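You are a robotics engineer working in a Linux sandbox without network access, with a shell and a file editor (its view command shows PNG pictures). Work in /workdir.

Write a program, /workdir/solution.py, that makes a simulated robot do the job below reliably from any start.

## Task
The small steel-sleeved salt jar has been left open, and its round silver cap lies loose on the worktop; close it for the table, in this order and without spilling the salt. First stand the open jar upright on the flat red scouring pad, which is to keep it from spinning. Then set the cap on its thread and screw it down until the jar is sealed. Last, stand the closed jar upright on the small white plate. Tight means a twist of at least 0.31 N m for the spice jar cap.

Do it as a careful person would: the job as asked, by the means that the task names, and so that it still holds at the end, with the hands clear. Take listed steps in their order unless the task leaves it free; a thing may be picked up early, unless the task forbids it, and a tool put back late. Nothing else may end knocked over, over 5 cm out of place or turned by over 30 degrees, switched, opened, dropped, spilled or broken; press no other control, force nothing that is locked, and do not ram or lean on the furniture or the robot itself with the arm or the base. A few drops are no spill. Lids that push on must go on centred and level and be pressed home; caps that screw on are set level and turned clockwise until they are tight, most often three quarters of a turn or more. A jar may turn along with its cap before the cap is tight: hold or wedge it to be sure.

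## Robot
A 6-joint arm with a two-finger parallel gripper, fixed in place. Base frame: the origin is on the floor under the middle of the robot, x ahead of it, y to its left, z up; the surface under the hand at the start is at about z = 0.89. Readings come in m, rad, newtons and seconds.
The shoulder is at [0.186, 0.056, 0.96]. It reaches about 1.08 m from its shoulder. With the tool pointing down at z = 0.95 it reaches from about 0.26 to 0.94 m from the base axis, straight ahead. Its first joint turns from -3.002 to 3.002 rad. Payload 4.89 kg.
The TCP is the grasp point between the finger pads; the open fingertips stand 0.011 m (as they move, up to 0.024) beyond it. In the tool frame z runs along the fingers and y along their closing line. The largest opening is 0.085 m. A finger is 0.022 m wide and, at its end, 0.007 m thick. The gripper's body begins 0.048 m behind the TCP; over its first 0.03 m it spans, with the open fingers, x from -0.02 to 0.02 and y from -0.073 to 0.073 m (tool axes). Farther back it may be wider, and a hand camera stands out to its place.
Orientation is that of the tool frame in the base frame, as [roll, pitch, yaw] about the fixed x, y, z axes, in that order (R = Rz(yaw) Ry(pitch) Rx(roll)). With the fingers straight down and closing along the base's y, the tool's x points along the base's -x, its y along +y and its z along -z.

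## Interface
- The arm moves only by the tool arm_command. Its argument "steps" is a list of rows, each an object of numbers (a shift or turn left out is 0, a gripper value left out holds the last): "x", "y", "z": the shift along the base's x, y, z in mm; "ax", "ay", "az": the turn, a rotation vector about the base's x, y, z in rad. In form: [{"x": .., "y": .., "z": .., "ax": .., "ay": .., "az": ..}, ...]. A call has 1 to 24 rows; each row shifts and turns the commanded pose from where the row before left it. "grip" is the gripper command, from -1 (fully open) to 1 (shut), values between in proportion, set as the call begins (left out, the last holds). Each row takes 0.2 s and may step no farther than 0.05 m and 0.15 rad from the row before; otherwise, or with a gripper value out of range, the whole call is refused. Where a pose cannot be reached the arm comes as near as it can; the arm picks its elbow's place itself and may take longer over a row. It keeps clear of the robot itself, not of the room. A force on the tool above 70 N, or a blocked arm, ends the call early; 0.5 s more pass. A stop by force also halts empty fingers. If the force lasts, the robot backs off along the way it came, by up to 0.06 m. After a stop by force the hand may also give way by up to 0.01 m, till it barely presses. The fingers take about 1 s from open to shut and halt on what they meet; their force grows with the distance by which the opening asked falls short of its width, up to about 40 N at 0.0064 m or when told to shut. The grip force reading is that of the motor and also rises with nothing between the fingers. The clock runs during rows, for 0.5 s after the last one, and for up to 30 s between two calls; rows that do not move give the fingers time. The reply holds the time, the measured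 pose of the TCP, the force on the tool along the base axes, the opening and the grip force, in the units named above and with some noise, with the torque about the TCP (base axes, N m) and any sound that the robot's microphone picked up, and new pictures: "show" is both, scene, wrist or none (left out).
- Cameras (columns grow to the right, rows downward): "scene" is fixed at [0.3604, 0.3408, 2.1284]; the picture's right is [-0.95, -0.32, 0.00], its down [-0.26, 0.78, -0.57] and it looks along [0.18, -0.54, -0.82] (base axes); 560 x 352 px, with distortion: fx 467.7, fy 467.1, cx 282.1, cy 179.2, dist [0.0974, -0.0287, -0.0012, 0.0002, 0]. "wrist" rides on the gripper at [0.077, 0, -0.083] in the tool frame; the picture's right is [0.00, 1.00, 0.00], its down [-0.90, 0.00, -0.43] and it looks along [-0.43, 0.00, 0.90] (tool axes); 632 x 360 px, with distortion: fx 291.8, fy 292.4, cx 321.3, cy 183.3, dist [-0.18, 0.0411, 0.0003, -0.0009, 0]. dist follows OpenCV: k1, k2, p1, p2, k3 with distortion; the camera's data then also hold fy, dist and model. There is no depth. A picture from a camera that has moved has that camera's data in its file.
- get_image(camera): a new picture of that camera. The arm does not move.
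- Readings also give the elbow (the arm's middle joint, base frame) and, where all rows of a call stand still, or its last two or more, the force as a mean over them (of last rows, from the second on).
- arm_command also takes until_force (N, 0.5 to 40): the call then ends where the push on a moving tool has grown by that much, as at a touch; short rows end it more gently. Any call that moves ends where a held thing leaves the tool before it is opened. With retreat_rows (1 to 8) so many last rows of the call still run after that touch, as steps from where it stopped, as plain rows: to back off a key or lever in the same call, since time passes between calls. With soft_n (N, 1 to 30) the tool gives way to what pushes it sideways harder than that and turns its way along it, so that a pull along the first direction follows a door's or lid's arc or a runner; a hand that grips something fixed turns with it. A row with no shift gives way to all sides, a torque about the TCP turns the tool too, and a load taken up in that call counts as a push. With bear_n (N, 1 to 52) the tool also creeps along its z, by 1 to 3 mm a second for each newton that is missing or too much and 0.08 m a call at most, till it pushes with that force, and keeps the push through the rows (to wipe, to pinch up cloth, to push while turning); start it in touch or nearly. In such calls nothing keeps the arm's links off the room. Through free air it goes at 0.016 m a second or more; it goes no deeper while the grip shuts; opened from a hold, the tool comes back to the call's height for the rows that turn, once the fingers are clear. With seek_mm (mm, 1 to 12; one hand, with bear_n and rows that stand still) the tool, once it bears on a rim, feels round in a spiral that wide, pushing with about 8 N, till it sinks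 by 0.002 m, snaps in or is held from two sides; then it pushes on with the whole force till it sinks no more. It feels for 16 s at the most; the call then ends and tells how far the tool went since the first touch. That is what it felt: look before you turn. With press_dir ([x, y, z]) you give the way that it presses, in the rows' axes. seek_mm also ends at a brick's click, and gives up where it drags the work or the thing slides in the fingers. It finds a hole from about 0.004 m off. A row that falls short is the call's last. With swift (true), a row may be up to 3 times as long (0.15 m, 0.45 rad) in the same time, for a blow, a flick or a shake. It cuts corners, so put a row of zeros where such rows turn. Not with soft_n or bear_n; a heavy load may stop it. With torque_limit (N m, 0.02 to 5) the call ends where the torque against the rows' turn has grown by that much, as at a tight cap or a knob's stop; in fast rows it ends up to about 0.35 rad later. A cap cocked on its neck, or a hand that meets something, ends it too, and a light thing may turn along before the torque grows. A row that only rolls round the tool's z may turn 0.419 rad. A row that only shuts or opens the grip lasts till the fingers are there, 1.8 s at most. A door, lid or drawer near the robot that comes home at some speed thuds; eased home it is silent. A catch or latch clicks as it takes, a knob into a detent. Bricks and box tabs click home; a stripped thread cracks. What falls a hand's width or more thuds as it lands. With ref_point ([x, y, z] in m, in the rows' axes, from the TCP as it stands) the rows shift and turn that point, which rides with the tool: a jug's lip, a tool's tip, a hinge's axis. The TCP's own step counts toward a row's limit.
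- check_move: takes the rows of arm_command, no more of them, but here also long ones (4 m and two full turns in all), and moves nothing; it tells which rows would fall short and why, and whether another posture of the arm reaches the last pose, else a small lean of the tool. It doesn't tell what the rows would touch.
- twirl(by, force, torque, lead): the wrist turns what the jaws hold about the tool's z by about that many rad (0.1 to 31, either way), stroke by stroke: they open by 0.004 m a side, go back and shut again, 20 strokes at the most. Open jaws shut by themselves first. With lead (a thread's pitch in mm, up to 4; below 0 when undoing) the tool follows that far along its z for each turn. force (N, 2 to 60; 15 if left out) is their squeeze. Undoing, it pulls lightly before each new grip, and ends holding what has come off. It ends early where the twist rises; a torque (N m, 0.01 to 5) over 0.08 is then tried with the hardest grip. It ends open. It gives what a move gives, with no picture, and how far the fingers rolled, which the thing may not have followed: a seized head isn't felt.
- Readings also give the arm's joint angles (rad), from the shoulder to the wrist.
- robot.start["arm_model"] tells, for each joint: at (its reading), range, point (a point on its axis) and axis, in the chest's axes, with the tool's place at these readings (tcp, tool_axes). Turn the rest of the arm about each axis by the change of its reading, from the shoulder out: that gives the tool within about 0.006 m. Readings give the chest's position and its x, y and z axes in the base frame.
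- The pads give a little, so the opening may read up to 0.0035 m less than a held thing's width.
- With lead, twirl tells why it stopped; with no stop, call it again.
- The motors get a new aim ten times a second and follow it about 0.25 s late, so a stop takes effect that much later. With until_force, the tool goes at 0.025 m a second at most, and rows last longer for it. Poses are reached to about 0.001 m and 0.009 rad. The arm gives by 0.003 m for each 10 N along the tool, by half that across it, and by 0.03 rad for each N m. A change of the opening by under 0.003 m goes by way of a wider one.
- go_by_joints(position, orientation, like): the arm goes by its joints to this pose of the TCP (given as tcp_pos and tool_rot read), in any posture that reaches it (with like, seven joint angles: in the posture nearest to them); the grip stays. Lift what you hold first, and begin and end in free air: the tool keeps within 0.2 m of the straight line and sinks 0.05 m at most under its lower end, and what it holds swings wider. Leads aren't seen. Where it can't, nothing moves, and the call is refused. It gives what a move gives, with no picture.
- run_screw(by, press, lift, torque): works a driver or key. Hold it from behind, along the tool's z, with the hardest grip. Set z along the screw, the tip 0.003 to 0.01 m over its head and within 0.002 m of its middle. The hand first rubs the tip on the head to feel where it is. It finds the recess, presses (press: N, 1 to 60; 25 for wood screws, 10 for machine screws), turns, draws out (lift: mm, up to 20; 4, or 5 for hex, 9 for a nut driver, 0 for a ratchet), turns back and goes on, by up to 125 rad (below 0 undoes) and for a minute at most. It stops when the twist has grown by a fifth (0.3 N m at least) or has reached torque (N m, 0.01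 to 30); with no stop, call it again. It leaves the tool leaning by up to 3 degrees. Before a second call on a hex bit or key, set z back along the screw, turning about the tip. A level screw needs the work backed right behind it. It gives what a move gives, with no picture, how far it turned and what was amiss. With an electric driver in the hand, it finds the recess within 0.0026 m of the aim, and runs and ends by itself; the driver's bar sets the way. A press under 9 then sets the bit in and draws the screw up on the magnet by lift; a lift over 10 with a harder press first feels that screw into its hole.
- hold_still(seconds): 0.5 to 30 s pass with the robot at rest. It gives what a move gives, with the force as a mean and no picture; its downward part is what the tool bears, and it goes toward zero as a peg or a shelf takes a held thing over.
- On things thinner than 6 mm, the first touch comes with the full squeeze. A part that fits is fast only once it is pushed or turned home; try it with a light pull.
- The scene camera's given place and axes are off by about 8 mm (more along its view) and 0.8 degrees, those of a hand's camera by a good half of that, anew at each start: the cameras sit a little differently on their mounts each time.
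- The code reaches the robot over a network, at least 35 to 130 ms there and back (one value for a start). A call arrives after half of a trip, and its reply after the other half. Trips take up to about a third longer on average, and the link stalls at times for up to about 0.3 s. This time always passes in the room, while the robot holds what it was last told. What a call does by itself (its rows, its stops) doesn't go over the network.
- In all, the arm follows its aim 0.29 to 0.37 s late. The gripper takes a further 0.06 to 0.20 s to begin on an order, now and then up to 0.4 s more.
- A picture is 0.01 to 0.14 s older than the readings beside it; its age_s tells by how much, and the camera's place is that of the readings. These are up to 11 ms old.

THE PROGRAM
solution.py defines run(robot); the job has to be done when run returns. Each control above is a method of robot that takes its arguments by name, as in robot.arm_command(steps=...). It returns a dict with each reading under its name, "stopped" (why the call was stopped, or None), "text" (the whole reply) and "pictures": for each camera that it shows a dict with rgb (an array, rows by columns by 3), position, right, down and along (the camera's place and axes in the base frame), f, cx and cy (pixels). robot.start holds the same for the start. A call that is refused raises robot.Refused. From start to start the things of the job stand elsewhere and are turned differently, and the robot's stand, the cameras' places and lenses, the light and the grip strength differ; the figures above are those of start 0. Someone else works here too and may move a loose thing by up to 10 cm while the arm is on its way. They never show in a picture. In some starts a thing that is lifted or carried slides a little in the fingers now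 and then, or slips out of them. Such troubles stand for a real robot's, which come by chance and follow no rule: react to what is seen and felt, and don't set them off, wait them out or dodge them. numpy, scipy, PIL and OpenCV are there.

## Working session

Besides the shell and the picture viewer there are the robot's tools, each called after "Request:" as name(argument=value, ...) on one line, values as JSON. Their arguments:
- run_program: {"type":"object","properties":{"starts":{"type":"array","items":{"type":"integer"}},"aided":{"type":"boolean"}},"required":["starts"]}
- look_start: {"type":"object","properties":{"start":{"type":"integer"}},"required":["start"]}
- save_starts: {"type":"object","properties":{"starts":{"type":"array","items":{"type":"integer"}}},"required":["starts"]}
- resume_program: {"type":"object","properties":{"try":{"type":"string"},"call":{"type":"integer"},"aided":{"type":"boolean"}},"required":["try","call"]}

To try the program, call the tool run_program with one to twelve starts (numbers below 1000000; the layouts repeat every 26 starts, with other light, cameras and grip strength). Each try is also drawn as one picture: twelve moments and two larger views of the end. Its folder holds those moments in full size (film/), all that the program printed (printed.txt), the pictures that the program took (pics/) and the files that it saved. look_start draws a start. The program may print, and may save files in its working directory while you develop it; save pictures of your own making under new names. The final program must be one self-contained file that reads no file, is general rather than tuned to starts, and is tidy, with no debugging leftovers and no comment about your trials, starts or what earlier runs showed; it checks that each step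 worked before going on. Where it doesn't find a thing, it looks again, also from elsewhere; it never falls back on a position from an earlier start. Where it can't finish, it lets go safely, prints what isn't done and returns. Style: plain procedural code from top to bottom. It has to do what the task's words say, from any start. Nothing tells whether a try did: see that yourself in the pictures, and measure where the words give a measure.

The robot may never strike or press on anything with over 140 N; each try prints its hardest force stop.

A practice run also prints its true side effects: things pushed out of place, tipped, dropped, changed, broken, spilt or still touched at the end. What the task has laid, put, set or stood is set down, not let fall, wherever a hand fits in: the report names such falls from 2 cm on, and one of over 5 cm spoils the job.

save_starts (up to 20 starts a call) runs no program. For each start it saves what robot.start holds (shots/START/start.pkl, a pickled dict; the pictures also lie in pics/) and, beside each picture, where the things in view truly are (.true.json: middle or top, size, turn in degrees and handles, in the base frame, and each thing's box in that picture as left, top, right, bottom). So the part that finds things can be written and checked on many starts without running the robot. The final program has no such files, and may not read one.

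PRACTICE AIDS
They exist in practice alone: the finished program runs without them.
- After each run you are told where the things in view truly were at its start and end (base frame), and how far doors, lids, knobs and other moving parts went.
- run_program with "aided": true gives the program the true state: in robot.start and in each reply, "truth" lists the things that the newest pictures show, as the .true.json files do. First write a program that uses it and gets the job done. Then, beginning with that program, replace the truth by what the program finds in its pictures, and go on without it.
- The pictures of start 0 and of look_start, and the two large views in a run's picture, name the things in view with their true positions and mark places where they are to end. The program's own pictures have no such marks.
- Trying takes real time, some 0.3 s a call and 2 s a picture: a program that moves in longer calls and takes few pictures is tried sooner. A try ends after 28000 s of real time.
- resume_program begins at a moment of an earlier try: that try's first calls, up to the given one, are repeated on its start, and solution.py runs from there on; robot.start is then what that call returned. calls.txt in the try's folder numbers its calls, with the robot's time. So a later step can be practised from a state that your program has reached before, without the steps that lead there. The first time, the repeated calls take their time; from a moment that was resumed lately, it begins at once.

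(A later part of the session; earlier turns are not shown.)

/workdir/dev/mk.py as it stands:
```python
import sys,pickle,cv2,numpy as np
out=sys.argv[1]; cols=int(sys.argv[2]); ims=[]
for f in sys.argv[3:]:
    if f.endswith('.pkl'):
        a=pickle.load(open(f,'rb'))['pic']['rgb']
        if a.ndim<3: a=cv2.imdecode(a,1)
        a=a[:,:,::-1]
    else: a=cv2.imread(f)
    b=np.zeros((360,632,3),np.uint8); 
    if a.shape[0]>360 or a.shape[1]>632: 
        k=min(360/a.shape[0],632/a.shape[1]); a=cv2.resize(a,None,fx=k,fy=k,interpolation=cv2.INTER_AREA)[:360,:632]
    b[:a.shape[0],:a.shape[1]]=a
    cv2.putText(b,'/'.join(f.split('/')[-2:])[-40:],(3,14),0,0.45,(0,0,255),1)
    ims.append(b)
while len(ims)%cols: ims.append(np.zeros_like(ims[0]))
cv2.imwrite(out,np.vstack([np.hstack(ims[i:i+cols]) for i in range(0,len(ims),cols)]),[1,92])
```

View /tmp/a.jpg

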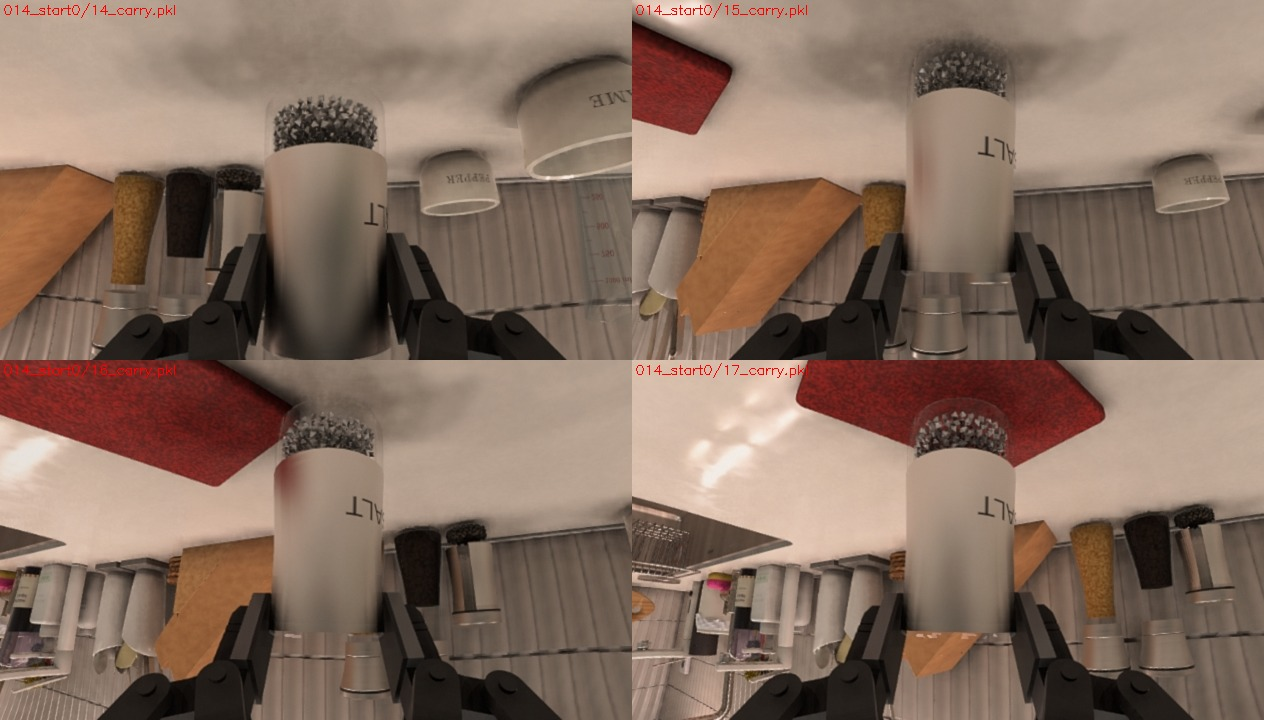

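Request:
run_program(starts=[2,3,4,5,6,7,8,9,10,11,12,13], aided=true)

```text
start 2: the program ran to its end; ended at 180 s after 117 calls; force stops 0; side effects: none; picture: runs/015_start2/film.png
truly, at the start (base frame, m): rock salt jar middle [0.948, -0.014, 0.938], turned 104.0 degrees; scouring pad middle [0.461, -0.149, 0.895], turned -67.0 degrees; side plate middle [0.673, -0.383, 0.9], turned -122.0 degrees; mug middle [0.68, 0.12, 0.937], turned 110.0 degrees; spice jar cap middle [0.59, -0.08, 0.897], turned -90.0 degrees; ladle middle [0.843, -0.064, 1.326], turned -38.0 degrees; cereal bowl middle [0.69, 0.32, 0.921], turned -90.0 degrees
truly, at the end (base frame, m): rock salt jar middle [0.673, -0.381, 0.944], turned 63.0 degrees; scouring pad middle [0.463, -0.151, 0.895], turned -67.0 degrees; side plate middle [0.673, -0.383, 0.9], turned -122.0 degrees; spice jar cap middle [0.673, -0.381, 1.0], turned -61.0 degrees; wooden spatula middle [0.845, -0.245, 1.285], turned -38.0 degrees; wide turner middle [0.846, -0.194, 1.32], turned -38.0 degrees; palm scrubber middle [0.836, -0.282, 1.36], turned -150.0 degrees; cotton glove middle [0.835, -0.384, 1.342], its own corners [[0.781, -0.334, 1.339], [0.797, -0.365, 1.267], [0.872, -0.426, 1.265], [0.861, -0.397, 1.436]], 22% lying open; rubber glove middle [0.84, -0.5, 1.285], its own corners [[0.772, -0.461, 1.217], [0.775, -0.48, 1.226], [0.899, -0.534, 1.149], [0.875, -0.508, 1.449]], 15% lying open; palm scrubber middle [0.854, -0.313, 1.352], turned -150.0 degrees; rubber glove middle [0.862, -0.487, 1.285], its own corners [[0.796, -0.444, 1.217], [0.827, -0.479, 1.448], [0.926, -0.512, 1.149], [0.905, -0.494, 1.234]], 16% lying open; narrow turner middle [0.844, -0.149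, 1.327], turned -38.0 degrees; cotton glove middle [0.867, -0.38, 1.342], its own corners [[0.83, -0.338, 1.265], [0.841, -0.367, 1.436], [0.921, -0.43, 1.339], [0.905, -0.399, 1.267]], 23% lying open; sesame mill head middle [0.99, -0.257, 1.053], turned to -0.0 degrees (shut 0.0, open 360.0); serving spoon middle [0.846, -0.101, 1.323], turned -38.0 degrees; sesame mill middle [0.99, -0.257, 0.959], turned -90.0 degrees
truly, parts that move: pepper mill head turns from 0 (shut) to 360 (open) degrees: 0 at the start, 0 to 0 on the way, 0 at the end; sesame mill head turns from 0 (shut) to 360 (open) degrees: -0 at the start, -0 to -0 on the way, -0 at the end; strip light switch turns from -5 (shut) to 5 (open) degrees: 5 at the start, 5 to 5 on the way, 5 at the end
The jar is closed and stands on the plate.

start 3: the program ran to its end; ended at 172 s after 123 calls; force stops 0; side effects: none; picture: runs/015_start3/film.png
truly, at the start (base frame, m): rock salt jar middle [0.936, -0.07, 0.938], turned -100.0 degrees; scouring pad middle [0.441, -0.284, 0.895], turned 91.0 degrees; side plate middle [0.767, -0.571, 0.9], turned -150.0 degrees
truly, at the end (base frame, m): rock salt jar middle [0.768, -0.571, 0.944], turned -135.0 degrees; scouring pad middle [0.442, -0.287, 0.895], turned 91.0 degrees; side plate middle [0.767, -0.571, 0.9], turned -150.0 degrees; spice jar cap middle [0.768, -0.571, 1.0], turned 63.0 degrees; rubber glove middle [0.84, -0.55, 1.285], its own corners [[0.772, -0.511, 1.217], [0.775, -0.53, 1.226], [0.899, -0.584, 1.149], [0.875, -0.558, 1.449]], 15% lying open; rubber glove middle [0.862, -0.537, 1.285], its own corners [[0.796, -0.494, 1.217], [0.827, -0.529, 1.448], [0.926, -0.562, 1.149], [0.905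, -0.544, 1.234]], 16% lying open; slotted wooden block middle [0.98, -0.475, 0.985], turned -90.0 degrees; cotton glove middle [0.835, -0.434, 1.342], its own corners [[0.781, -0.384, 1.339], [0.797, -0.415, 1.267], [0.872, -0.476, 1.265], [0.861, -0.447, 1.436]], 22% lying open; wooden spatula middle [0.845, -0.295, 1.285], turned -38.0 degrees; cotton glove middle [0.867, -0.43, 1.342], its own corners [[0.83, -0.388, 1.265], [0.841, -0.417, 1.436], [0.921, -0.48, 1.339], [0.905, -0.449, 1.267]], 23% lying open; palm scrubber middle [0.854, -0.363, 1.352], turned -150.0 degrees; palm scrubber middle [0.836, -0.332, 1.36], turned -150.0 degrees; small tongs middle [0.987, -0.679, 1.021], turned -90.0 degrees; sesame mill head middle [0.99, -0.307, 1.053], turned to -0.0 degrees (shut 0.0, open 360.0); rattan coaster middle [1.001, -0.601, 0.926], turned 70.0 degrees; rattan coaster middle [1.0, -0.599, 0.918], turned 30.0 degrees
truly, parts that move: pepper mill head turns from 0 (shut) to 360 (open) degrees: 0 at the start, 0 to 0 on the way, 0 at the end; sesame mill head turns from 0 (shut) to 360 (open) degrees: -0 at the start, -0 to -0 on the way, -0 at the end
The jar is closed and stands on the plate.

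start 4: the program ran to its end; ended at 164 s after 117 calls; force stops 0; side effects: none; picture: runs/015_start4/film.png
truly, at the start (base frame, m): rock salt jar middle [0.908, -0.046, 0.938], turned -65.0 degrees; scouring pad middle [0.75, -0.185, 0.895], turned 165.0 degrees; side plate middle [0.429, -0.462, 0.9], turned 128.0 degrees; narrow turner middle [0.794, -0.149, 1.327], turned -38.0 degrees; serving spoon middle [0.796, -0.101, 1.323], turned -38.0 degrees; wide turner middle [0.796, -0.194, 1.32], turned -38.0 degrees; ladle middle [0.793, -0.064, 1.326], turned -38.0 degrees; wooden spatula middle [0.795, -0.245, 1.285], turned -38.0 degrees; spice jar cap middle [0.54, -0.08, 0.897], turned -90.0 degrees; palm scrubber middle [0.786, -0.282, 1.36], turned -150.0 degrees; palm scrubber middle [0.804, -0.313, 1.352], turned -150.0 degrees; cotton glove middle [0.785, -0.384, 1.342], its own corners [[0.731, -0.334, 1.339], [0.747, -0.365, 1.267], [0.822, -0.426, 1.265], [0.811, -0.397, 1.436]], 22% lying open
truly, at the end (base frame, m): rock salt jar middle [0.43, -0.462, 0.944], turned -126.0 degrees; scouring pad middle [0.751, -0.189, 0.895], turned 165.0 degrees; side plate middle [0.429, -0.462, 0.9], turned 128.0 degrees; spice jar cap middle [0.43, -0.462, 1.0], turned -45.0 degrees
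truly, parts that move: pepper mill head turns from 0 (shut) to 360 (open) degrees: 0 at the start, 0 to 0 on the way, 0 at the end; sesame mill head turns from 0 (shut) to 360 (open) degrees: -0 at the start, -0 to -0 on the way, -0 at the end
The jar is closed and stands on the plate.

start 5: the program ran to its end; ended at 168 s after 113 calls; force stops 0; side effects: none; picture: runs/015_start5/film.png
truly, at the start (base frame, m): rock salt jar middle [0.885, -0.143, 0.938], turned -58.0 degrees; scouring pad middle [0.421, -0.315, 0.895], turned 70.0 degrees; side plate middle [0.597, -0.613, 0.9], turned -107.0 degrees; spice jar cap middle [0.54, -0.18, 0.897], turned -90.0 degrees
truly, at the end (base frame, m): rock salt jar middle [0.597, -0.615, 0.944], turned -96.0 degrees; scouring pad middle [0.422, -0.318, 0.895], turned 69.0 degrees; side plate middle [0.597, -0.613, 0.9], turned -107.0 degrees; spice jar cap middle [0.597, -0.615, 1.0], turned -83.0 degrees; rubber glove middle [0.79, -0.6, 1.285], its own corners [[0.722, -0.561, 1.217], [0.725, -0.58, 1.226], [0.848, -0.634, 1.149], [0.825, -0.608, 1.449]], 15% lying open; rubber glove middle [0.812, -0.587, 1.285], its own corners [[0.746, -0.544, 1.217], [0.777, -0.579, 1.448], [0.876, -0.612, 1.149], [0.855, -0.594, 1.234]], 16% lying open; wooden spatula middle [0.795, -0.345, 1.285], turned -38.0 degrees; cotton glove middle [0.785, -0.484, 1.342], its own corners [[0.731, -0.434, 1.339], [0.747, -0.465, 1.267], [0.822, -0.526, 1.265], [0.811, -0.497, 1.436]], 22% lying open; palm scrubber middle [0.804, -0.413, 1.352], turned -150.0 degrees; palm scrubber middle [0.786, -0.382, 1.36], turned -150.0 degrees; cotton glove middle [0.817, -0.48, 1.342], its own corners [[0.78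, -0.438, 1.265], [0.791, -0.467, 1.436], [0.871, -0.53, 1.339], [0.855, -0.499, 1.267]], 23% lying open; wide turner middle [0.796, -0.294, 1.32], turned -38.0 degrees; slotted wooden block middle [0.93, -0.525, 0.985], turned -90.0 degrees
truly, parts that move: cutlery drawer slides from 0 (shut) to 420 (open) mm: 0 at the start, 0 to 0 on the way, 0 at the end; kitchen scale tare button slides from 0 (shut) to 2 (open) mm: -0 at the start, -0 to -0 on the way, -0 at the end; pepper mill head turns from 0 (shut) to 360 (open) degrees: 0 at the start, 0 to 0 on the way, 0 at the end; sesame mill head turns from 0 (shut) to 360 (open) degrees: -0 at the start, -0 to -0 on the way, -0 at the end; small tongs arm turns from 0 (shut) to 3 (open) degrees: -0 at the start, -0 to -0 on the way, -0 at the end
The jar is closed and stands on the plate.

start 6: the program ran to its end; ended at 188 s after 144 calls; force stops 0; side effects: shaker tipped; picture: runs/015_start6/film.png
truly, at the start (base frame, m): rock salt jar middle [0.936, -0.148, 0.938], turned -80.0 degrees; scouring pad middle [0.456, -0.321, 0.895], turned -8.0 degrees; side plate middle [0.515, -0.575, 0.9], turned 107.0 degrees; mug middle [0.68, 0.02, 0.937], turned 110.0 degrees; cereal bowl middle [0.69, 0.22, 0.921], turned -90.0 degrees; ladle middle [0.843, -0.164, 1.326], turned -38.0 degrees; spice jar cap middle [0.59, -0.18, 0.897], turned -90.0 degrees
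truly, at the end (base frame, m): rock salt jar middle [0.51, -0.57, 0.922], turned -147.0 degrees; scouring pad middle [0.457, -0.323, 0.895], turned -8.0 degrees; side plate middle [0.515, -0.575, 0.9], turned 107.0 degrees; spice jar cap middle [0.541, -0.617, 0.921], turned 33.0 degrees
truly, parts that move: kitchen scale tare button slides from 0 (shut) to 2 (open) mm: -0 at the start, -0 to -0 on the way, -0 at the end; pepper mill head turns from 0 (shut) to 360 (open) degrees: 0 at the start, 0 to 0 on the way, 0 at the end; sesame mill head turns from 0 (shut) to 360 (open) degrees: -0 at the start, -0 to -0 on the way, -0 at the end
Stopped, as the place for the jar wasn't found again. Not done: stand the jar on the plate.

start 7: the program ran to its end; ended at 149 s after 108 calls; force stops 0; side effects: none; picture: runs/015_start7/film.png
truly, at the start (base frame, m): rock salt jar middle [0.69, -0.674, 0.938], turned 101.0 degrees; scouring pad middle [0.309, -0.556, 0.895], turned 73.0 degrees; side plate middle [0.176, -0.876, 0.9], turned -21.0 degrees; ladle middle [0.551, -0.571, 1.326], turned -83.0 degrees; mug middle [0.566, -0.325, 0.937], turned 65.0 degrees; serving spoon middle [0.527, -0.599, 1.323], turned -83.0 degrees; narrow turner middle [0.492, -0.632, 1.327], turned -83.0 degrees; wide turner middle [0.461, -0.665, 1.32], turned -83.0 degrees; spice jar cap middle [0.361, -0.403, 0.897], turned -135.0 degrees; cereal bowl middle [0.714, -0.191, 0.921], turned -135.0 degrees; tumbler middle [0.728, -0.332, 0.936], turned -135.0 degrees; wooden spatula middle [0.424, -0.7, 1.285], turned -83.0 degrees; sesame pinch pot middle [0.686, -0.459, 0.913], turned -135.0 degrees
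truly, at the end (base frame, m): rock salt jar middle [0.178, -0.877, 0.944], turned 65.0 degrees; scouring pad middle [0.308, -0.558, 0.895], turned 73.0 degrees; side plate middle [0.176, -0.876, 0.9], turned -21.0 degrees; spice jar cap middle [0.178, -0.877, 1.0], turned 99.0 degrees; rubber glove middle [0.241, -0.877, 1.285], its own corners [[0.22, -0.801, 1.217], [0.209, -0.817, 1.226], [0.258, -0.942, 1.149], [0.26, -0.907, 1.449]], 15% lying open; rubber glove middle [0.266, -0.883, 1.285], its own corners [[0.25, -0.806, 1.217], [0.246, -0.853, 1.448], [0.293, -0.945, 1.149], [0.291, -0.918, 1.234]], 16% lying open; slotted wooden block middle [0.393, -0.923, 0.985], turned -135.0 degrees; cotton glove middle [0.319, -0.791, 1.342], its own corners [[0.316, -0.718, 1.339], [0.306, -0.751, 1.267], [0.316, -0.847, 1.265], [0.329, -0.819, 1.436]], 22% lying open; small tongs middle [0.254, -1.072, 1.021], turned -135.0 degrees; wooden spatula middle [0.424, -0.7, 1.285], turned -83.0 degrees; cotton glove middle [0.344, -0.811, 1.342], its own corners [[0.348, -0.755, 1.265], [0.335, -0.783, 1.436], [0.347, -0.885, 1.339], [0.358, -0.851, 1.267]], 23% lying open; small tongs arm middle [0.247, -1.079, 1.014], turned to -0.0 degrees (shut 0.0, open 3.0); rattan coaster middle [0.318, -1.027, 0.926], turned 25.0 degrees; palm scrubber middle [0.383, -0.754, 1.352], turned 165.0 degrees; rattan coaster middle [0.319, -1.024, 0.918], turned -15.0 degrees; steel straw middle [0.273, -1.083, 1.044], turned -134.0 degrees
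truly, parts that move: pepper mill head turns from 0 (shut) to 360 (open) degrees: 0 at the start, 0 to 0 on the way, 0 at the end; sesame mill head turns from 0 (shut) to 360 (open) degrees: -0 at the start, -0 to -0 on the way, -0 at the end; small tongs arm turns from 0 (shut) to 3 (open) degrees: -0 at the start, -0 to -0 on the way, -0 at the end
The jar is closed and stands on the plate.

start 8: the program ran to its end; ended at 153 s after 108 calls; force stops 0; side effects: none; picture: runs/015_start8/film.png
truly, at the start (base frame, m): rock salt jar middle [0.948, -0.064, 0.938], turned -92.0 degrees; scouring pad middle [0.648, -0.337, 0.895], turned -23.0 degrees; side plate middle [0.746, -0.551, 0.9], turned -59.0 degrees; cereal bowl middle [0.64, 0.32, 0.921], turned -90.0 degrees; mug middle [0.63, 0.12, 0.937], turned 110.0 degrees; kitchen scale tare button middle [0.604, 0.455, 0.909], slid to -0.0 (shut 0.0, open 0.002); tumbler middle [0.75, 0.23, 0.936], turned -90.0 degrees
truly, at the end (base frame, m): rock salt jar middle [0.748, -0.55, 0.944], turned -114.0 degrees; scouring pad middle [0.649, -0.339, 0.895], turned -23.0 degrees; side plate middle [0.746, -0.551, 0.9], turned -59.0 degrees; spice jar cap middle [0.748, -0.55, 1.0], turned 4.0 degrees; rubber glove middle [0.79, -0.5, 1.285], its own corners [[0.722, -0.461, 1.217], [0.725, -0.48, 1.226], [0.849, -0.534, 1.149], [0.825, -0.508, 1.449]], 15% lying open; rubber glove middle [0.812, -0.487, 1.285], its own corners [[0.746, -0.444, 1.217], [0.777, -0.479, 1.448], [0.876, -0.512, 1.149], [0.855, -0.494, 1.234]], 16% lying open; slotted wooden block middle [0.93, -0.425, 0.985], turned -90.0 degrees; cotton glove middle [0.785, -0.384, 1.342], its own corners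 [[0.731, -0.334, 1.339], [0.747, -0.365, 1.267], [0.822, -0.426, 1.265], [0.811, -0.397, 1.436]], 22% lying open; small tongs middle [0.937, -0.629, 1.021], turned -90.0 degrees; wooden spatula middle [0.795, -0.245, 1.285], turned -38.0 degrees; cotton glove middle [0.817, -0.38, 1.342], its own corners [[0.78, -0.338, 1.265], [0.791, -0.367, 1.436], [0.871, -0.43, 1.339], [0.855, -0.399, 1.267]], 23% lying open; small tongs arm middle [0.937, -0.639, 1.014], turned to -0.0 degrees (shut 0.0, open 3.0); rattan coaster middle [0.951, -0.551, 0.926], turned 70.0 degrees; rattan coaster middle [0.95, -0.549, 0.918], turned 30.0 degrees; palm scrubber middle [0.804, -0.313, 1.352], turned -150.0 degrees; steel straw middle [0.958, -0.623, 1.044], turned -90.0 degrees
truly, parts that move: kitchen scale tare button slides from 0 (shut) to 2 (open) mm: -0 at the start, -0 to -0 on the way, -0 at the end; sesame mill head turns from 0 (shut) to 360 (open) degrees: -0 at the start, -0 to -0 on the way, -0 at the end; pepper mill head turns from 0 (shut) to 360 (open) degrees: 0 at the start, 0 to 0 on the way, 0 at the end; cutlery drawer slides from 0 (shut) to 420 (open) mm: 0 at the start, 0 to 0 on the way, 0 at the end; small tongs arm turns from 0 (shut) to 3 (open) degrees: -0 at the start, -0 to -0 on the way, -0 at the end
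The jar is closed and stands on the plate.

start 9: the program ran to its end; ended at 534 s after 357 calls; force stops 0; side effects: shaker tipped; picture: runs/015_start9/film.png
truly, at the start (base frame, m): rock salt jar middle [1.019, -0.105, 0.938], turned 143.0 degrees; scouring pad middle [0.423, -0.173, 0.895], turned 47.0 degrees; side plate middle [0.69, -0.538, 0.9], turned -139.0 degrees; wooden spatula middle [0.845, -0.295, 1.285], turned -38.0 degrees; spice jar cap middle [0.59, -0.13, 0.897], turned -90.0 degrees; wide turner middle [0.846, -0.244, 1.32], turned -38.0 degrees; palm scrubber middle [0.836, -0.332, 1.36], turned -150.0 degrees; narrow turner middle [0.844, -0.199, 1.327], turned -38.0 degrees; serving spoon middle [0.846, -0.151, 1.323], turned -38.0 degrees; palm scrubber middle [0.854, -0.363, 1.352], turned -150.0 degrees; cotton glove middle [0.835, -0.434, 1.342], its own corners [[0.781, -0.384, 1.339], [0.797, -0.415, 1.267], [0.872, -0.476, 1.265], [0.861, -0.447, 1.436]], 22% lying open; ladle middle [0.843, -0.114, 1.326], turned -38.0 degrees; cotton glove middle [0.867, -0.43, 1.342], its own corners [[0.83, -0.388, 1.265], [0.841, -0.417, 1.436], [0.921, -0.48, 1.339], [0.905, -0.449, 1.267]], 23% lying open; rubber glove middle [0.84, -0.55, 1.285], its own corners [[0.772, -0.511, 1.217], [0.775, -0.53, 1.226], [0.899, -0.584, 1.149], [0.875, -0.558, 1.449]], 15% lying open
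truly, at the end (base frame, m): rock salt jar middle [0.554, -0.366, 0.915], turned 26.0 degrees; scouring pad middle [0.424, -0.176, 0.895], turned 46.0 degrees; side plate middle [0.69, -0.538, 0.9], turned -139.0 degrees; cereal bowl middle [0.69, 0.27, 0.921], turned -90.0 degrees
truly, parts that move: pepper mill head turns from 0 (shut) to 360 (open) degrees: 0 at the start, 0 to 0 on the way, 0 at the end; sesame mill head turns from 0 (shut) to 360 (open) degrees: -0 at the start, -0 to -0 on the way, -0 at the end; kitchen scale tare button slides from 0 (shut) to 2 (open) mm: -0 at the start, -0 to -0 on the way, -0 at the end; kettle switch turns from 0 (shut) to 14 (open) degrees: 0 at the start, 0 to 0 on the way, 0 at the end; kettle lid turns from 0 (shut) to 82 (open) degrees: -0 at the start, -0 to -0 on the way, -0 at the end
Stopped, as the salt jar wasn't found standing upright. Not done: stand the jar on the plate.

start 10: the program ran to its end; ended at 154 s after 109 calls; force stops 0; side effects: none; picture: runs/015_start10/film.png
truly, at the start (base frame, m): rock salt jar middle [0.937, -0.096, 0.938], turned 133.0 degrees; scouring pad middle [0.724, -0.427, 0.895], turned -17.0 degrees; side plate middle [0.481, -0.491, 0.9], turned 21.0 degrees; wide turner middle [0.796, -0.244, 1.32], turned -38.0 degrees; wooden spatula middle [0.795, -0.295, 1.285], turned -38.0 degrees; narrow turner middle [0.794, -0.199, 1.327], turned -38.0 degrees; spice jar cap middle [0.54, -0.13, 0.897], turned -90.0 degrees; serving spoon middle [0.796, -0.151, 1.323], turned -38.0 degrees; ladle middle [0.793, -0.114, 1.326], turned -38.0 degrees; palm scrubber middle [0.786, -0.332, 1.36], turned -150.0 degrees; cotton glove middle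 [0.785, -0.434, 1.342], its own corners [[0.731, -0.384, 1.339], [0.747, -0.415, 1.267], [0.822, -0.476, 1.265], [0.811, -0.447, 1.436]], 22% lying open; mug middle [0.63, 0.07, 0.937], turned 110.0 degrees; cotton glove middle [0.817, -0.43, 1.342], its own corners [[0.78, -0.388, 1.265], [0.791, -0.417, 1.436], [0.871, -0.48, 1.339], [0.855, -0.449, 1.267]], 23% lying open; rubber glove middle [0.79, -0.549, 1.285], its own corners [[0.722, -0.511, 1.217], [0.725, -0.53, 1.226], [0.849, -0.584, 1.149], [0.825, -0.557, 1.449]], 15% lying open; pepper mill head middle [0.94, -0.238, 1.053], turned to 0.0 degrees (shut 0.0, open 360.0); rubber glove middle [0.812, -0.536, 1.285], its own corners [[0.746, -0.494, 1.217], [0.777, -0.529, 1.448], [0.876, -0.561, 1.149], [0.855, -0.543, 1.234]], 16% lying open
truly, at the end (base frame, m): rock salt jar middle [0.482, -0.491, 0.944], turned 94.0 degrees; scouring pad middle [0.724, -0.43, 0.895], turned -18.0 degrees; side plate middle [0.481, -0.491, 0.9], turned 21.0 degrees; spice jar cap middle [0.482, -0.491, 1.0], turned -9.0 degrees
truly, parts that move: pepper mill head turns from 0 (shut) to 360 (open) degrees: 0 at the start, 0 to 0 on the way, 0 at the end; sesame mill head turns from 0 (shut) to 360 (open) degrees: -0 at the start, -0 to -0 on the way, -0 at the end
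The jar is closed and stands on the plate.

start 11: the program ran to its end; ended at 162 s after 117 calls; force stops 0; side effects: none; picture: runs/015_start11/film.png
truly, at the start (base frame, m): rock salt jar middle [1.011, -0.009, 0.938], turned -22.0 degrees; scouring pad middle [0.743, -0.123, 0.895], turned -12.0 degrees; side plate middle [0.677, -0.573, 0.9], turned 106.0 degrees; spice jar cap middle [0.59, -0.08, 0.897], turned -90.0 degrees; ladle middle [0.843, -0.064, 1.326], turned -38.0 degrees; serving spoon middle [0.846, -0.101, 1.323], turned -38.0 degrees; narrow turner middle [0.844, -0.149, 1.327], turned -38.0 degrees; wide turner middle [0.846, -0.194, 1.32], turned -38.0 degrees; wooden spatula middle [0.845, -0.245, 1.285], turned -38.0 degrees; mug middle [0.68, 0.12, 0.937], turned 110.0 degrees; palm scrubber middle [0.836, -0.282, 1.36], turned -150.0 degrees; palm scrubber middle [0.854, -0.313, 1.352], turned -150.0 degrees
truly, at the end (base frame, m): rock salt jar middle [0.678, -0.574, 0.944], turned -69.0 degrees; scouring pad middle [0.745, -0.124, 0.895], turned -13.0 degrees; side plate middle [0.677, -0.573, 0.9], turned 106.0 degrees; spice jar cap middle [0.678, -0.574, 1.0], turned 72.0 degrees; rubber glove middle [0.84, -0.5, 1.285], its own corners [[0.772, -0.461, 1.217], [0.775, -0.48, 1.226], [0.899, -0.534, 1.149], [0.875, -0.508, 1.449]], 15% lying open; rubber glove middle [0.862, -0.487, 1.285], its own corners [[0.796, -0.444, 1.217], [0.827, -0.479, 1.448], [0.926, -0.512, 1.149], [0.905, -0.494, 1.234]], 16% lying open; cotton glove middle [0.835, -0.384, 1.342], its own corners [[0.781, -0.334, 1.339], [0.797, -0.365, 1.267], [0.872, -0.426, 1.265], [0.861, -0.397, 1.436]], 22% lying open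; slotted wooden block middle [0.98, -0.425, 0.985], turned -90.0 degrees; wooden spatula middle [0.845, -0.245, 1.285], turned -38.0 degrees; cotton glove middle [0.867, -0.38, 1.342], its own corners [[0.83, -0.338, 1.265], [0.841, -0.367, 1.436], [0.921, -0.43, 1.339], [0.905, -0.399, 1.267]], 23% lying open; palm scrubber middle [0.854, -0.313, 1.352], turned -150.0 degrees; small tongs middle [0.987, -0.629, 1.021], turned -90.0 degrees; palm scrubber middle [0.836, -0.282, 1.36], turned -150.0 degrees; small tongs arm middle [0.987, -0.639, 1.014], turned to -0.0 degrees (shut 0.0, open 3.0); rice paddle middle [0.981, -0.671, 0.996], turned -92.0 degrees; rattan coaster middle [1.001, -0.551, 0.926], turned 70.0 degrees
truly, parts that move: pepper mill head turns from 0 (shut) to 360 (open) degrees: 0 at the start, 0 to 0 on the way, 0 at the end; sesame mill head turns from 0 (shut) to 360 (open) degrees: -0 at the start, -0 to -0 on the way, -0 at the end; strip light switch turns from -5 (shut) to 5 (open) degrees: 5 at the start, 5 to 5 on the way, 5 at the end; downlight switch turns from -5 (shut) to 5 (open) degrees: 5 at the start, 5 to 5 on the way, 5 at the end; small tongs arm turns from 0 (shut) to 3 (open) degrees: -0 at the start, -0 to -0 on the way, -0 at the end
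The jar is closed and stands on the plate.

start 12: the program ran to its end; ended at 150 s after 109 calls; force stops 0; side effects: none; picture: runs/015_start12/film.png
truly, at the start (base frame, m): rock salt jar middle [0.907, -0.086, 0.938], turned 111.0 degrees; scouring pad middle [0.71, -0.176, 0.895], turned -3.0 degrees; side plate middle [0.673, -0.535, 0.9], turned 125.0 degrees; mug middle [0.63, 0.07, 0.937], turned 110.0 degrees; ladle middle [0.793, -0.114, 1.326], turned -38.0 degrees; spice jar cap middle [0.54, -0.13, 0.897], turned -90.0 degrees; serving spoon middle [0.796, -0.151, 1.323], turned -38.0 degrees; tumbler middle [0.75, 0.18, 0.936], turned -90.0 degrees; cereal bowl middle [0.64, 0.27, 0.921], turned -90.0 degrees; sesame pinch pot middle [0.81, 0.06, 0.913], turned -90.0 degrees; narrow turner middle [0.794, -0.199, 1.327], turned -38.0 degrees; wide turner middle [0.796, -0.244, 1.32], turned -38.0 degrees; wooden spatula middle [0.795, -0.295, 1.285], turned -38.0 degrees; measuring jug middle [0.9, 0.2, 0.962], turned 90.0 degrees; pepper pinch pot middle [0.93, 0.025, 0.913], turned -90.0 degrees
truly, at the end (base frame, m): rock salt jar middle [0.677, -0.537, 0.944], turned 68.0 degrees; scouring pad middle [0.714, -0.177, 0.895], turned -4.0 degrees; side plate middle [0.673, -0.535, 0.9], turned 126.0 degrees; spice jar cap middle [0.677, -0.537, 1.0], turned 74.0 degrees; rubber glove middle [0.79, -0.549, 1.285], its own corners [[0.722, -0.511, 1.217], [0.725, -0.53, 1.226], [0.849, -0.584, 1.149], [0.825, -0.557, 1.449]], 15% lying open; rubber glove middle [0.812, -0.536, 1.285], its own corners [[0.746, -0.494, 1.217], [0.777, -0.529, 1.448], [0.876, -0.561, 1.149], [0.855, -0.543, 1.234]], 16% lying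 open; wooden spatula middle [0.795, -0.295, 1.285], turned -38.0 degrees; cotton glove middle [0.785, -0.434, 1.342], its own corners [[0.731, -0.384, 1.339], [0.747, -0.415, 1.267], [0.822, -0.476, 1.265], [0.811, -0.447, 1.436]], 22% lying open; palm scrubber middle [0.804, -0.363, 1.352], turned -150.0 degrees; palm scrubber middle [0.786, -0.332, 1.36], turned -150.0 degrees; slotted wooden block middle [0.93, -0.475, 0.985], turned -90.0 degrees; cotton glove middle [0.817, -0.43, 1.342], its own corners [[0.78, -0.388, 1.265], [0.791, -0.417, 1.436], [0.871, -0.48, 1.339], [0.855, -0.449, 1.267]], 23% lying open; wide turner middle [0.796, -0.244, 1.32], turned -38.0 degrees; sesame mill head middle [0.94, -0.306, 1.053], turned to -0.0 degrees (shut 0.0, open 360.0); sesame mill middle [0.94, -0.306, 0.959], turned -90.0 degrees; narrow turner middle [0.794, -0.199, 1.327], turned -38.0 degrees
truly, parts that move: pepper mill head turns from 0 (shut) to 360 (open) degrees: 0 at the start, 0 to 0 on the way, 0 at the end; sesame mill head turns from 0 (shut) to 360 (open) degrees: -0 at the start, -0 to -0 on the way, -0 at the end; small tongs arm turns from 0 (shut) to 3 (open) degrees: -0 at the start, -0 to -0 on the way, -0 at the end
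The jar is closed and stands on the plate.

start 13: the program ran to its end; ended at 213 s after 148 calls; force stops 0; side effects: shaker tipped; picture: runs/015_start13/film.png
truly, at the start (base frame, m): rock salt jar middle [0.885, -0.038, 0.938], turned -91.0 degrees; scouring pad middle [0.556, -0.188, 0.895], turned 175.0 degrees; side plate middle [0.489, -0.469, 0.9], turned -172.0 degrees; mug middle [0.63, 0.12, 0.937], turned 110.0 degrees; cereal bowl middle [0.64, 0.32, 0.921], turned -90.0 degrees; ladle middle [0.793, -0.064, 1.326], turned -38.0 degrees
truly, at the end (base frame, m): rock salt jar middle [0.475, -0.475, 0.922], turned -133.0 degrees; scouring pad middle [0.559, -0.189, 0.895], turned 175.0 degrees; side plate middle [0.489, -0.469, 0.9], turned -172.0 degrees; spice jar cap middle [0.516, -0.513, 0.921], turned -132.0 degrees; wooden spatula middle [0.795, -0.245, 1.285], turned -38.0 degrees
truly, parts that move: pepper mill head turns from 0 (shut) to 360 (open) degrees: 0 at the start, 0 to 0 on the way, 0 at the end; sesame mill head turns from 0 (shut) to 360 (open) degrees: -0 at the start, -0 to -0 on the way, -0 at the end
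Stopped, as the place for the jar wasn't found again. Not done: stand the jar on the plate.
```

```bash
cd /workdir; python dev/sum.py 015 v | cut -c1-520
```

```text
015_start2 t=179.7 pics=39 ang=261.0 TQ17 TQ3
     JAR 63,70,69,53,56,74,79,83,76,67,76 | _heldJAR 48,50,49,56,50,59,49,46,49,61,49,60,51 | CAP 62,62,66,69,79 | MOUTH 86 | _heldCAP 70 | PLATE 84,64,62,44,45,48,47,50,60
015_start3 t=172.3 pics=44 ang=262.0 TQ17 TQ3
     JAR 64,72,66,62,76,73,73,78,80,78,70 | _heldJAR 69,72,79,80,81,76,67,70,75,77,83,77,80 | CAP 68,x18,56,54,64,67,78 | MOUTH 87 | _heldCAP 66 | PLATE 61,59,68,44,x27,x41,x39,48,50,x37,56
015_start4 t=164.1 pics=40 ang=261.0 TQ17 TQ3
     JAR 71,70,70,58,64,84,74,85,74,71,66 | _heldJAR 61,72,72,76,76,65,79,70,68,72,68 | CAP 59,59,64,69,72 | MOUTH 77 | _heldCAP 64 | PLATE x31,x39,64,67,x76,x13,x28,x38,x32,x20,45,x32,55
015_start5 t=167.5 pics=36 ang=259.0 TQ17 TQ3
     JAR 64,70,75,62,75,82,81,86,82,82,76 | _heldJAR 65,72,71,75,76,75,76,66,82,77 | CAP 47,57,73,72,79 | MOUTH 85 | _heldCAP 74 | PLATE 78,54,73,x27,42,43,52
015_start6 t=188.4 pics=54 ang=261.0 TQ18 TQ3 jar tilt 8.0@pic32 cap tilt 8.0@pic32 slid12@pic32 jar tilt 7.0@pic33 cap tilt 7.0@pic33 jar tilt 8.0@pic34 cap tilt 8.0@pic34 jar tilt 8.0@pic35 cap tilt 8.0@pic35 jar tilt 8.0@pic36 jar tilt 8.0@pic37 cap tilt 8.0@pic37 slid8@pic37 jar tilt 7.0@pic38 cap tilt 7.0@pic38 jar tilt 7.0@pic40 cap tilt 7.0@pic40 jar tilt 7.0@pic41 cap tilt 7.0@pic41 jar tilt 7.0@pic43 cap tilt 7.0@pic43 jar tilt 8.0@pic44 cap tilt 8.0@pic44 jar tilt 7.0@pic46 cap tilt 7.0@pic46 slid8@pic46 
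     JAR 64,67,70,59,56,67,75,79,73,66 | _heldJAR 80,76,73,79,74,74,51,58,54,53,54,50,54,54,54,51,52,56,54,49,53,52 | CAP 48,63,60,70,77 | MOUTH 78 | _heldCAP 69 | PLATE 83,68,x32,x33,x41,x40,48,x41,x41,54,x38,x41,52,x40,x37,54,x40,x41,53,x39,x40,54,x40,x37,52
    >> Stopped, as the place for the jar wasn't found again. Not done: stand the jar on the plate.
015_start7 t=148.8 pics=35 ang=258.0 TQ16 TQ3
     JAR 79,81,73,67,66,77,76,84,76,77,75 | _heldJAR 68,63,58,55,56,73,73,70,75 | CAP 83,61,68,71,77 | MOUTH 85 | _heldCAP 63 | PLATE 86,71,81,79,44,50,63
015_start8 t=152.8 pics=36 ang=255.0 TQ17 TQ3
     JAR 76,68,76,56,54,78,75,79,74,67,71 | _heldJAR 70,78,79,82,87,75,79,71 | CAP 79,x21,60,57,64,79,75 | MOUTH 82 | _heldCAP 65 | PLATE 76,75,57,x40,53,66
015_start9 t=534.4 pics=147 ang=445.0 TQ17 TQ3 [165.3 carry.m stopped in row 13: the held thing left the tool; the command] jar tilt 91.0@pic39 cap tilt 91.0@pic39
     JAR 76,77,76,70,65,74,67,80,73,69,x24,x25,54,x36,48,x34,x36,47,x37,x35,61,x33,x35,45,x34,51,x35,56,x39,54,x35,x35,43,x40,x42,51,x36,x37,56,x37,63,x36,51,44,51,x37,x37,57,x36,x35,x41,x39,62,45,55,46,x39,x39,51,x37,50,x35,x33,x40,x38,45,x39,x38,46,x34,49,x34,51,x35,50,x35,x35,64,58,44,43,47,45,44,43,45,44,x39,54,x37,52,x32,x40,45,x36,x35,59,x33,x39,45,x33,48,x35,x39,53,x36,x33,48,x34,x39,50,x36,x39,x33,62,x41,x30,x38,x32 | _heldJAR 79,70,78,71,75,52,74,72,71,66 | CAP x36,57,57,70,76,77 | MOUTH 85 | _heldCAP 79 |
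    >> Stopped, as the salt jar wasn't found standing upright. Not done: stand the jar on the plate.
015_start10 t=154.4 pics=36 ang=259.0 TQ17 TQ3
     JAR 72,68,73,61,62,80,76,79,77,77,74 | _heldJAR 64,77,61,64,81,80,82,75 | CAP 53,64,65,70,78 | MOUTH 87 | _heldCAP 68 | PLATE x30,x33,58,63,x29,x33,42,59
015_start11 t=161.8 pics=35 ang=258.0 TQ18 TQ3
     JAR 76,85,82,73,55,76,82,84,76,81,67 | _heldJAR 63,74,80,82,77,75,82,79,75 | CAP 57,61,66,72,75 | MOUTH 85 | _heldCAP 60 | PLATE 78,73,x34,x39,76,63,45,62
015_start12 t=150.4 pics=34 ang=259.0 TQ17 TQ3
     JAR 71,71,66,57,66,85,76,84,77,76,73 | _heldJAR 70,64,77,76,77,71,69,82 | CAP 53,64,72,75,76 | MOUTH 86 | _heldCAP 58 | PLATE 81,62,50,69,46,44,55
015_start13 t=213.2 pics=53 ang=261.0 TQ17 TQ3
     JAR 62,70,72,62,71,75,81,81,68,72 | _heldJAR 70,71,73,69,79,57,71,71,71,67,72,71,72,71,73,71,69,71,73,64,71 | CAP 54,57,55,71,78 | MOUTH 85 | _heldCAP 60 | PLATE 81,65,x27,x40,x35,x38,53,x38,x36,49,x38,x38,51,x40,x33,50,x42,x39,52,x39,x41,52,x38,x41,51
    >> Stopped, as the place for the jar wasn't found again. Not done: stand the jar on the plate.
```

```bash
cd /workdir && grep -B14 -A12 "left the tool" runs/015_start9/log.txt | cut -c1-210; python dev/mk.py /tmp/a.jpg 2 runs/015_start9/{38,39}_*.pkl runs/015_start6/{31,32}_*.pkl runs/015_start13/{34,35}_*.pkl
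```

```text
157.9 carry.m n4 | 0.4288 -0.1715 0.9860 | -1.962 0.733 | F 0.1 -0.8 -2.1 Tz 0.01 w 0.0466 g 24.6 q7 1.672 
159.2 carry.m n3 | 0.4286 -0.1718 0.9980 | -1.962 0.733 | F 0.3 -0.1 -1.9 Tz 0.04 w 0.0466 g 25.6 q7 1.672 
    T jar 0.425 -0.179 0.972 63.0 0
    T pad 0.424 -0.176 0.895 46.0 0
    T cap 0.425 -0.179 1.028 -101.0 0
  pic 37 carry wrist
     find_held JAR 0.0066 0.0000 -0.0737 fit 0.71
     find PLATE 0.6941 -0.5382 0.8900 fit 0.79
161.9 carry.m n9 | 0.4924 -0.2611 0.9980 | -1.448 0.735 | F -0.3 -0.1 -2.2 Tz 0.03 w 0.0466 g 25.8 q7 0.724 
    T jar 0.493 -0.269 0.972 92.0 0
    T cap 0.494 -0.269 1.028 -72.0 0
  pic 38 carry wrist
     find_held JAR 0.0056 0.0000 -0.0728 fit 0.66
     find PLATE 0.6888 -0.5425 0.8900 fit 0.65
165.3 carry.m n14 | 0.5430 -0.3389 0.9965 | -0.768 0.733 | F -0.8 1.0 -0.1 Tz 0.03 w 0.0 g 17.4 q7 -0.072 stopped in row 13: the held thing left the tool; the commanded pose is
167.2 back_off.g n1 | 0.5430 -0.3384 0.9964 | -0.778 0.733 | F 0.4 -0.2 -0.7 Tz -0.02 w 0.0664 g 0.1 q7 -0.061 
168.5 back_off.m n3 | 0.4993 -0.2974 1.0158 | -0.778 0.733 | F -0.1 -0.4 0.3 Tz -0.01 w 0.0664 g 0.1 q7 -0.075 
169.9 back_off.m n3 | 0.4567 -0.2557 1.0302 | -0.778 0.733 | F 0.3 0.0 0.7 Tz 0.01 w 0.0664 g 0.0 q7 -0.093 
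    T jar 0.554 -0.366 0.915 26.0 91
    T cap 0.585 -0.412 0.915 37.0 91
  pic 39 stand_jar wrist
     find PLATE 0.6918 -0.5436 0.8900 fit 0.53
     find JAR None fit 0.24
171.3 rise.m n2 | 0.4564 -0.2552 1.0602 | -0.778 0.733 | F 0.1 -0.3 -0.7 Tz 0.04 w 0.0664 g 0.0 q7 -0.093 
172.6 sight_jar.m n3 | 0.4617 -0.2602 1.0601 | -0.773 0.878 | F -0.1 -0.5 -1.4 Tz 0.0 w 0.0664 g 0.1 q7 -0.101 
  pic 40 sight_jar wrist
     find JAR None fit 0.25
```

View /tmp/a.jpg

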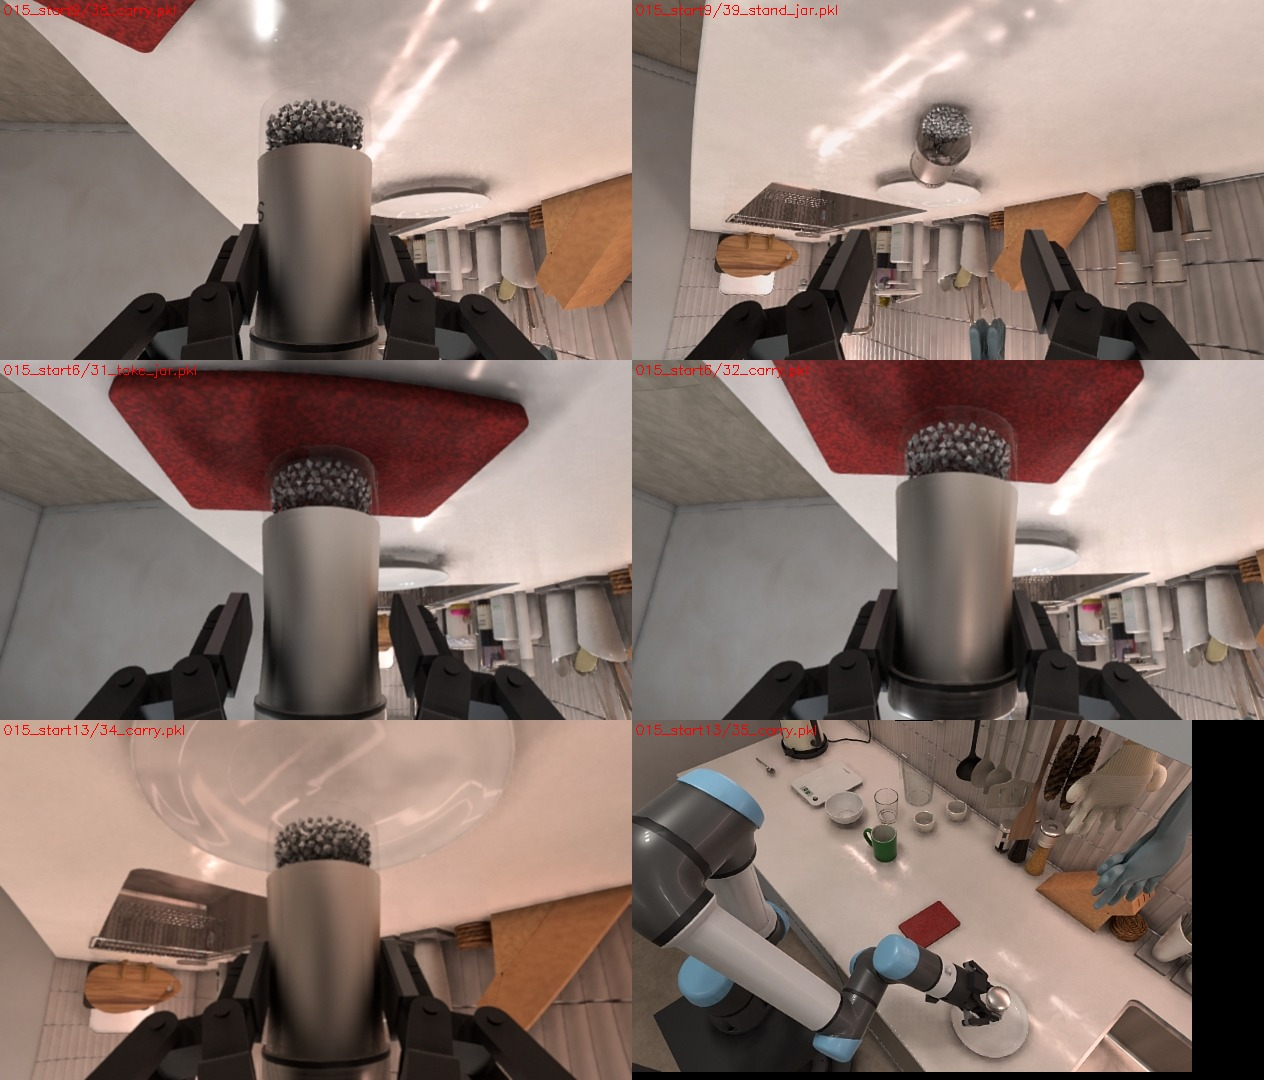

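```bash
cd /workdir && grep -l "left the tool" runs/*/log.txt runs/*/printed.txt 2>/dev/null; for f in $(grep -l "left the tool" runs/01[0-3]*/log.txt runs/00*/log.txt 2>/dev/null); do echo == $f; grep -B4 -A4 "left the tool" $f | cut -c1-260 | head -24; done
```

```text
runs/011_start8/log.txt
runs/013_start13/log.txt
runs/013_start6/log.txt
runs/015_start9/log.txt
== runs/011_start8/log.txt
52.3 [0.5395, -0.0797, 0.9138] [-3.141, 0.004, 1.967] [0.0, 0.4, 0.5] [0.03, -0.03, -0.04] 0.0663 0.1 0.731 None []
54.4 [0.5395, -0.0797, 0.914] [3.14, 0.004, 1.967] [-0.4, 0.2, -0.3] [0.02, 0.01, 0.03] 0.0504 24.1 0.731 None ['mean force: [0.02, -0.08, 0.16]']
56.5 [0.5388, -0.0781, 1.0745] [3.141, 0.0, 1.967] [0.1, -0.3, -0.6] [-0.01, -0.01, -0.03] 0.0504 23.8 0.733 None []
   T C3 cap [0.539, -0.078, 1.058] -90.0 0 MOVED
59.5 [0.6431, -0.3276, 1.0753] [3.141, 0.0, 2.403] [0.2, 0.4, -0.1] [0.0, 0.01, 0.0] 0.0001 18.3 0.024 stopped in row 11: the held thing left the tool; the commanded pose is now the measured one ['heard: thud']
   T M1 cap [0.598, -0.218, 0.897] -104.0 0 MOVED
CAP STOP
== runs/013_start13/log.txt
104.8 [0.558, -0.1884, 1.0307] [3.129, 0.005, 1.323] [-1.1, 0.6, 44.5] [0.09, 0.05, 0.0] 0.0413 11.1 1.204 None ['mean force: [-1.15, 1.26, 45.43]']
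107.1 [0.5581, -0.1883, 1.0305] [3.126, 0.004, 1.086] [-0.6, 1.1, 46.1] [0.17, 0.08, 0.03] 0.0413 12.0 1.442 None []
   T M6 jar [0.559, -0.189, 0.945] -151.0 0 
   T M6 cap [0.559, -0.189, 1.001] 75.0 0 
108.2 [0.5584, -0.1885, 1.0325] [3.136, 0.001, 1.086] [0.4, 1.2, 2.5] [0.05, 0.01, 0.04] 0.0381 0.5 1.44 stopped in row 3: the held thing left the tool; the commanded pose is now the measured one []
   T M7 jar [0.559, -0.189, 0.946] -151.0 0 
   T M7 pad [0.557, -0.188, 0.894] 174.0 0 
   T M7 cap [0.56, -0.19, 1.002] 75.0 0 
110.6 [0.5292, -0.1247, 1.0787] [3.134, 0.003, 2.028] [-0.1, -0.7, 0.0] [-0.01, -0.02, 0.0] 0.0381 0.0 0.572 None []
== runs/013_start6/log.txt
29.8 [0.9283, -0.1474, 0.9641] [3.14, 0.845, 2.969] [0.9, 0.4, -0.6] [0.0, 0.0, -0.02] 0.0464 31.8 -0.124 None ['mean force: [0.26, 0.05, 0.02]']
   T J5 jar [0.936, -0.149, 0.938] -80.0 0 
31.2 [0.9287, -0.1488, 0.9722] [3.14, 0.845, 2.967] [-0.1, -0.1, -2.3] [0.0, -0.02, -0.04] 0.0464 30.6 -0.126 None []
32.7 [0.8794, -0.1405, 0.9771] [3.14, 0.845, 2.969] [-0.5, -0.5, -1.9] [-0.02, 0.03, -0.02] 0.0464 31.7 -0.136 None []
35.1 [0.8004, -0.1396, 0.9862] [3.135, 0.846, 2.965] [-0.4, 0.3, 0.2] [-0.01, 0.03, 0.04] 0.0 25.4 -0.169 stopped in row 5: the held thing left the tool; the commanded pose is now the measured one []
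LIFT STOP
   T slip jar [0.847, -0.148, 0.938] -83.0 0 MOVED
36.5 [0.7479, -0.1304, 0.9948] [3.138, 0.838, 2.965] [-0.6, 0.2, -0.4] [0.03, -0.01, 0.02] 0.0641 0.0 -0.188 None []
37.9 [0.7967, -0.1396, 0.9698] [3.138, 0.836, 2.965] [0.2, -0.1, 0.5] [0.03, 0.0, 0.01] 0.0641 0.1 -0.173 None []
```

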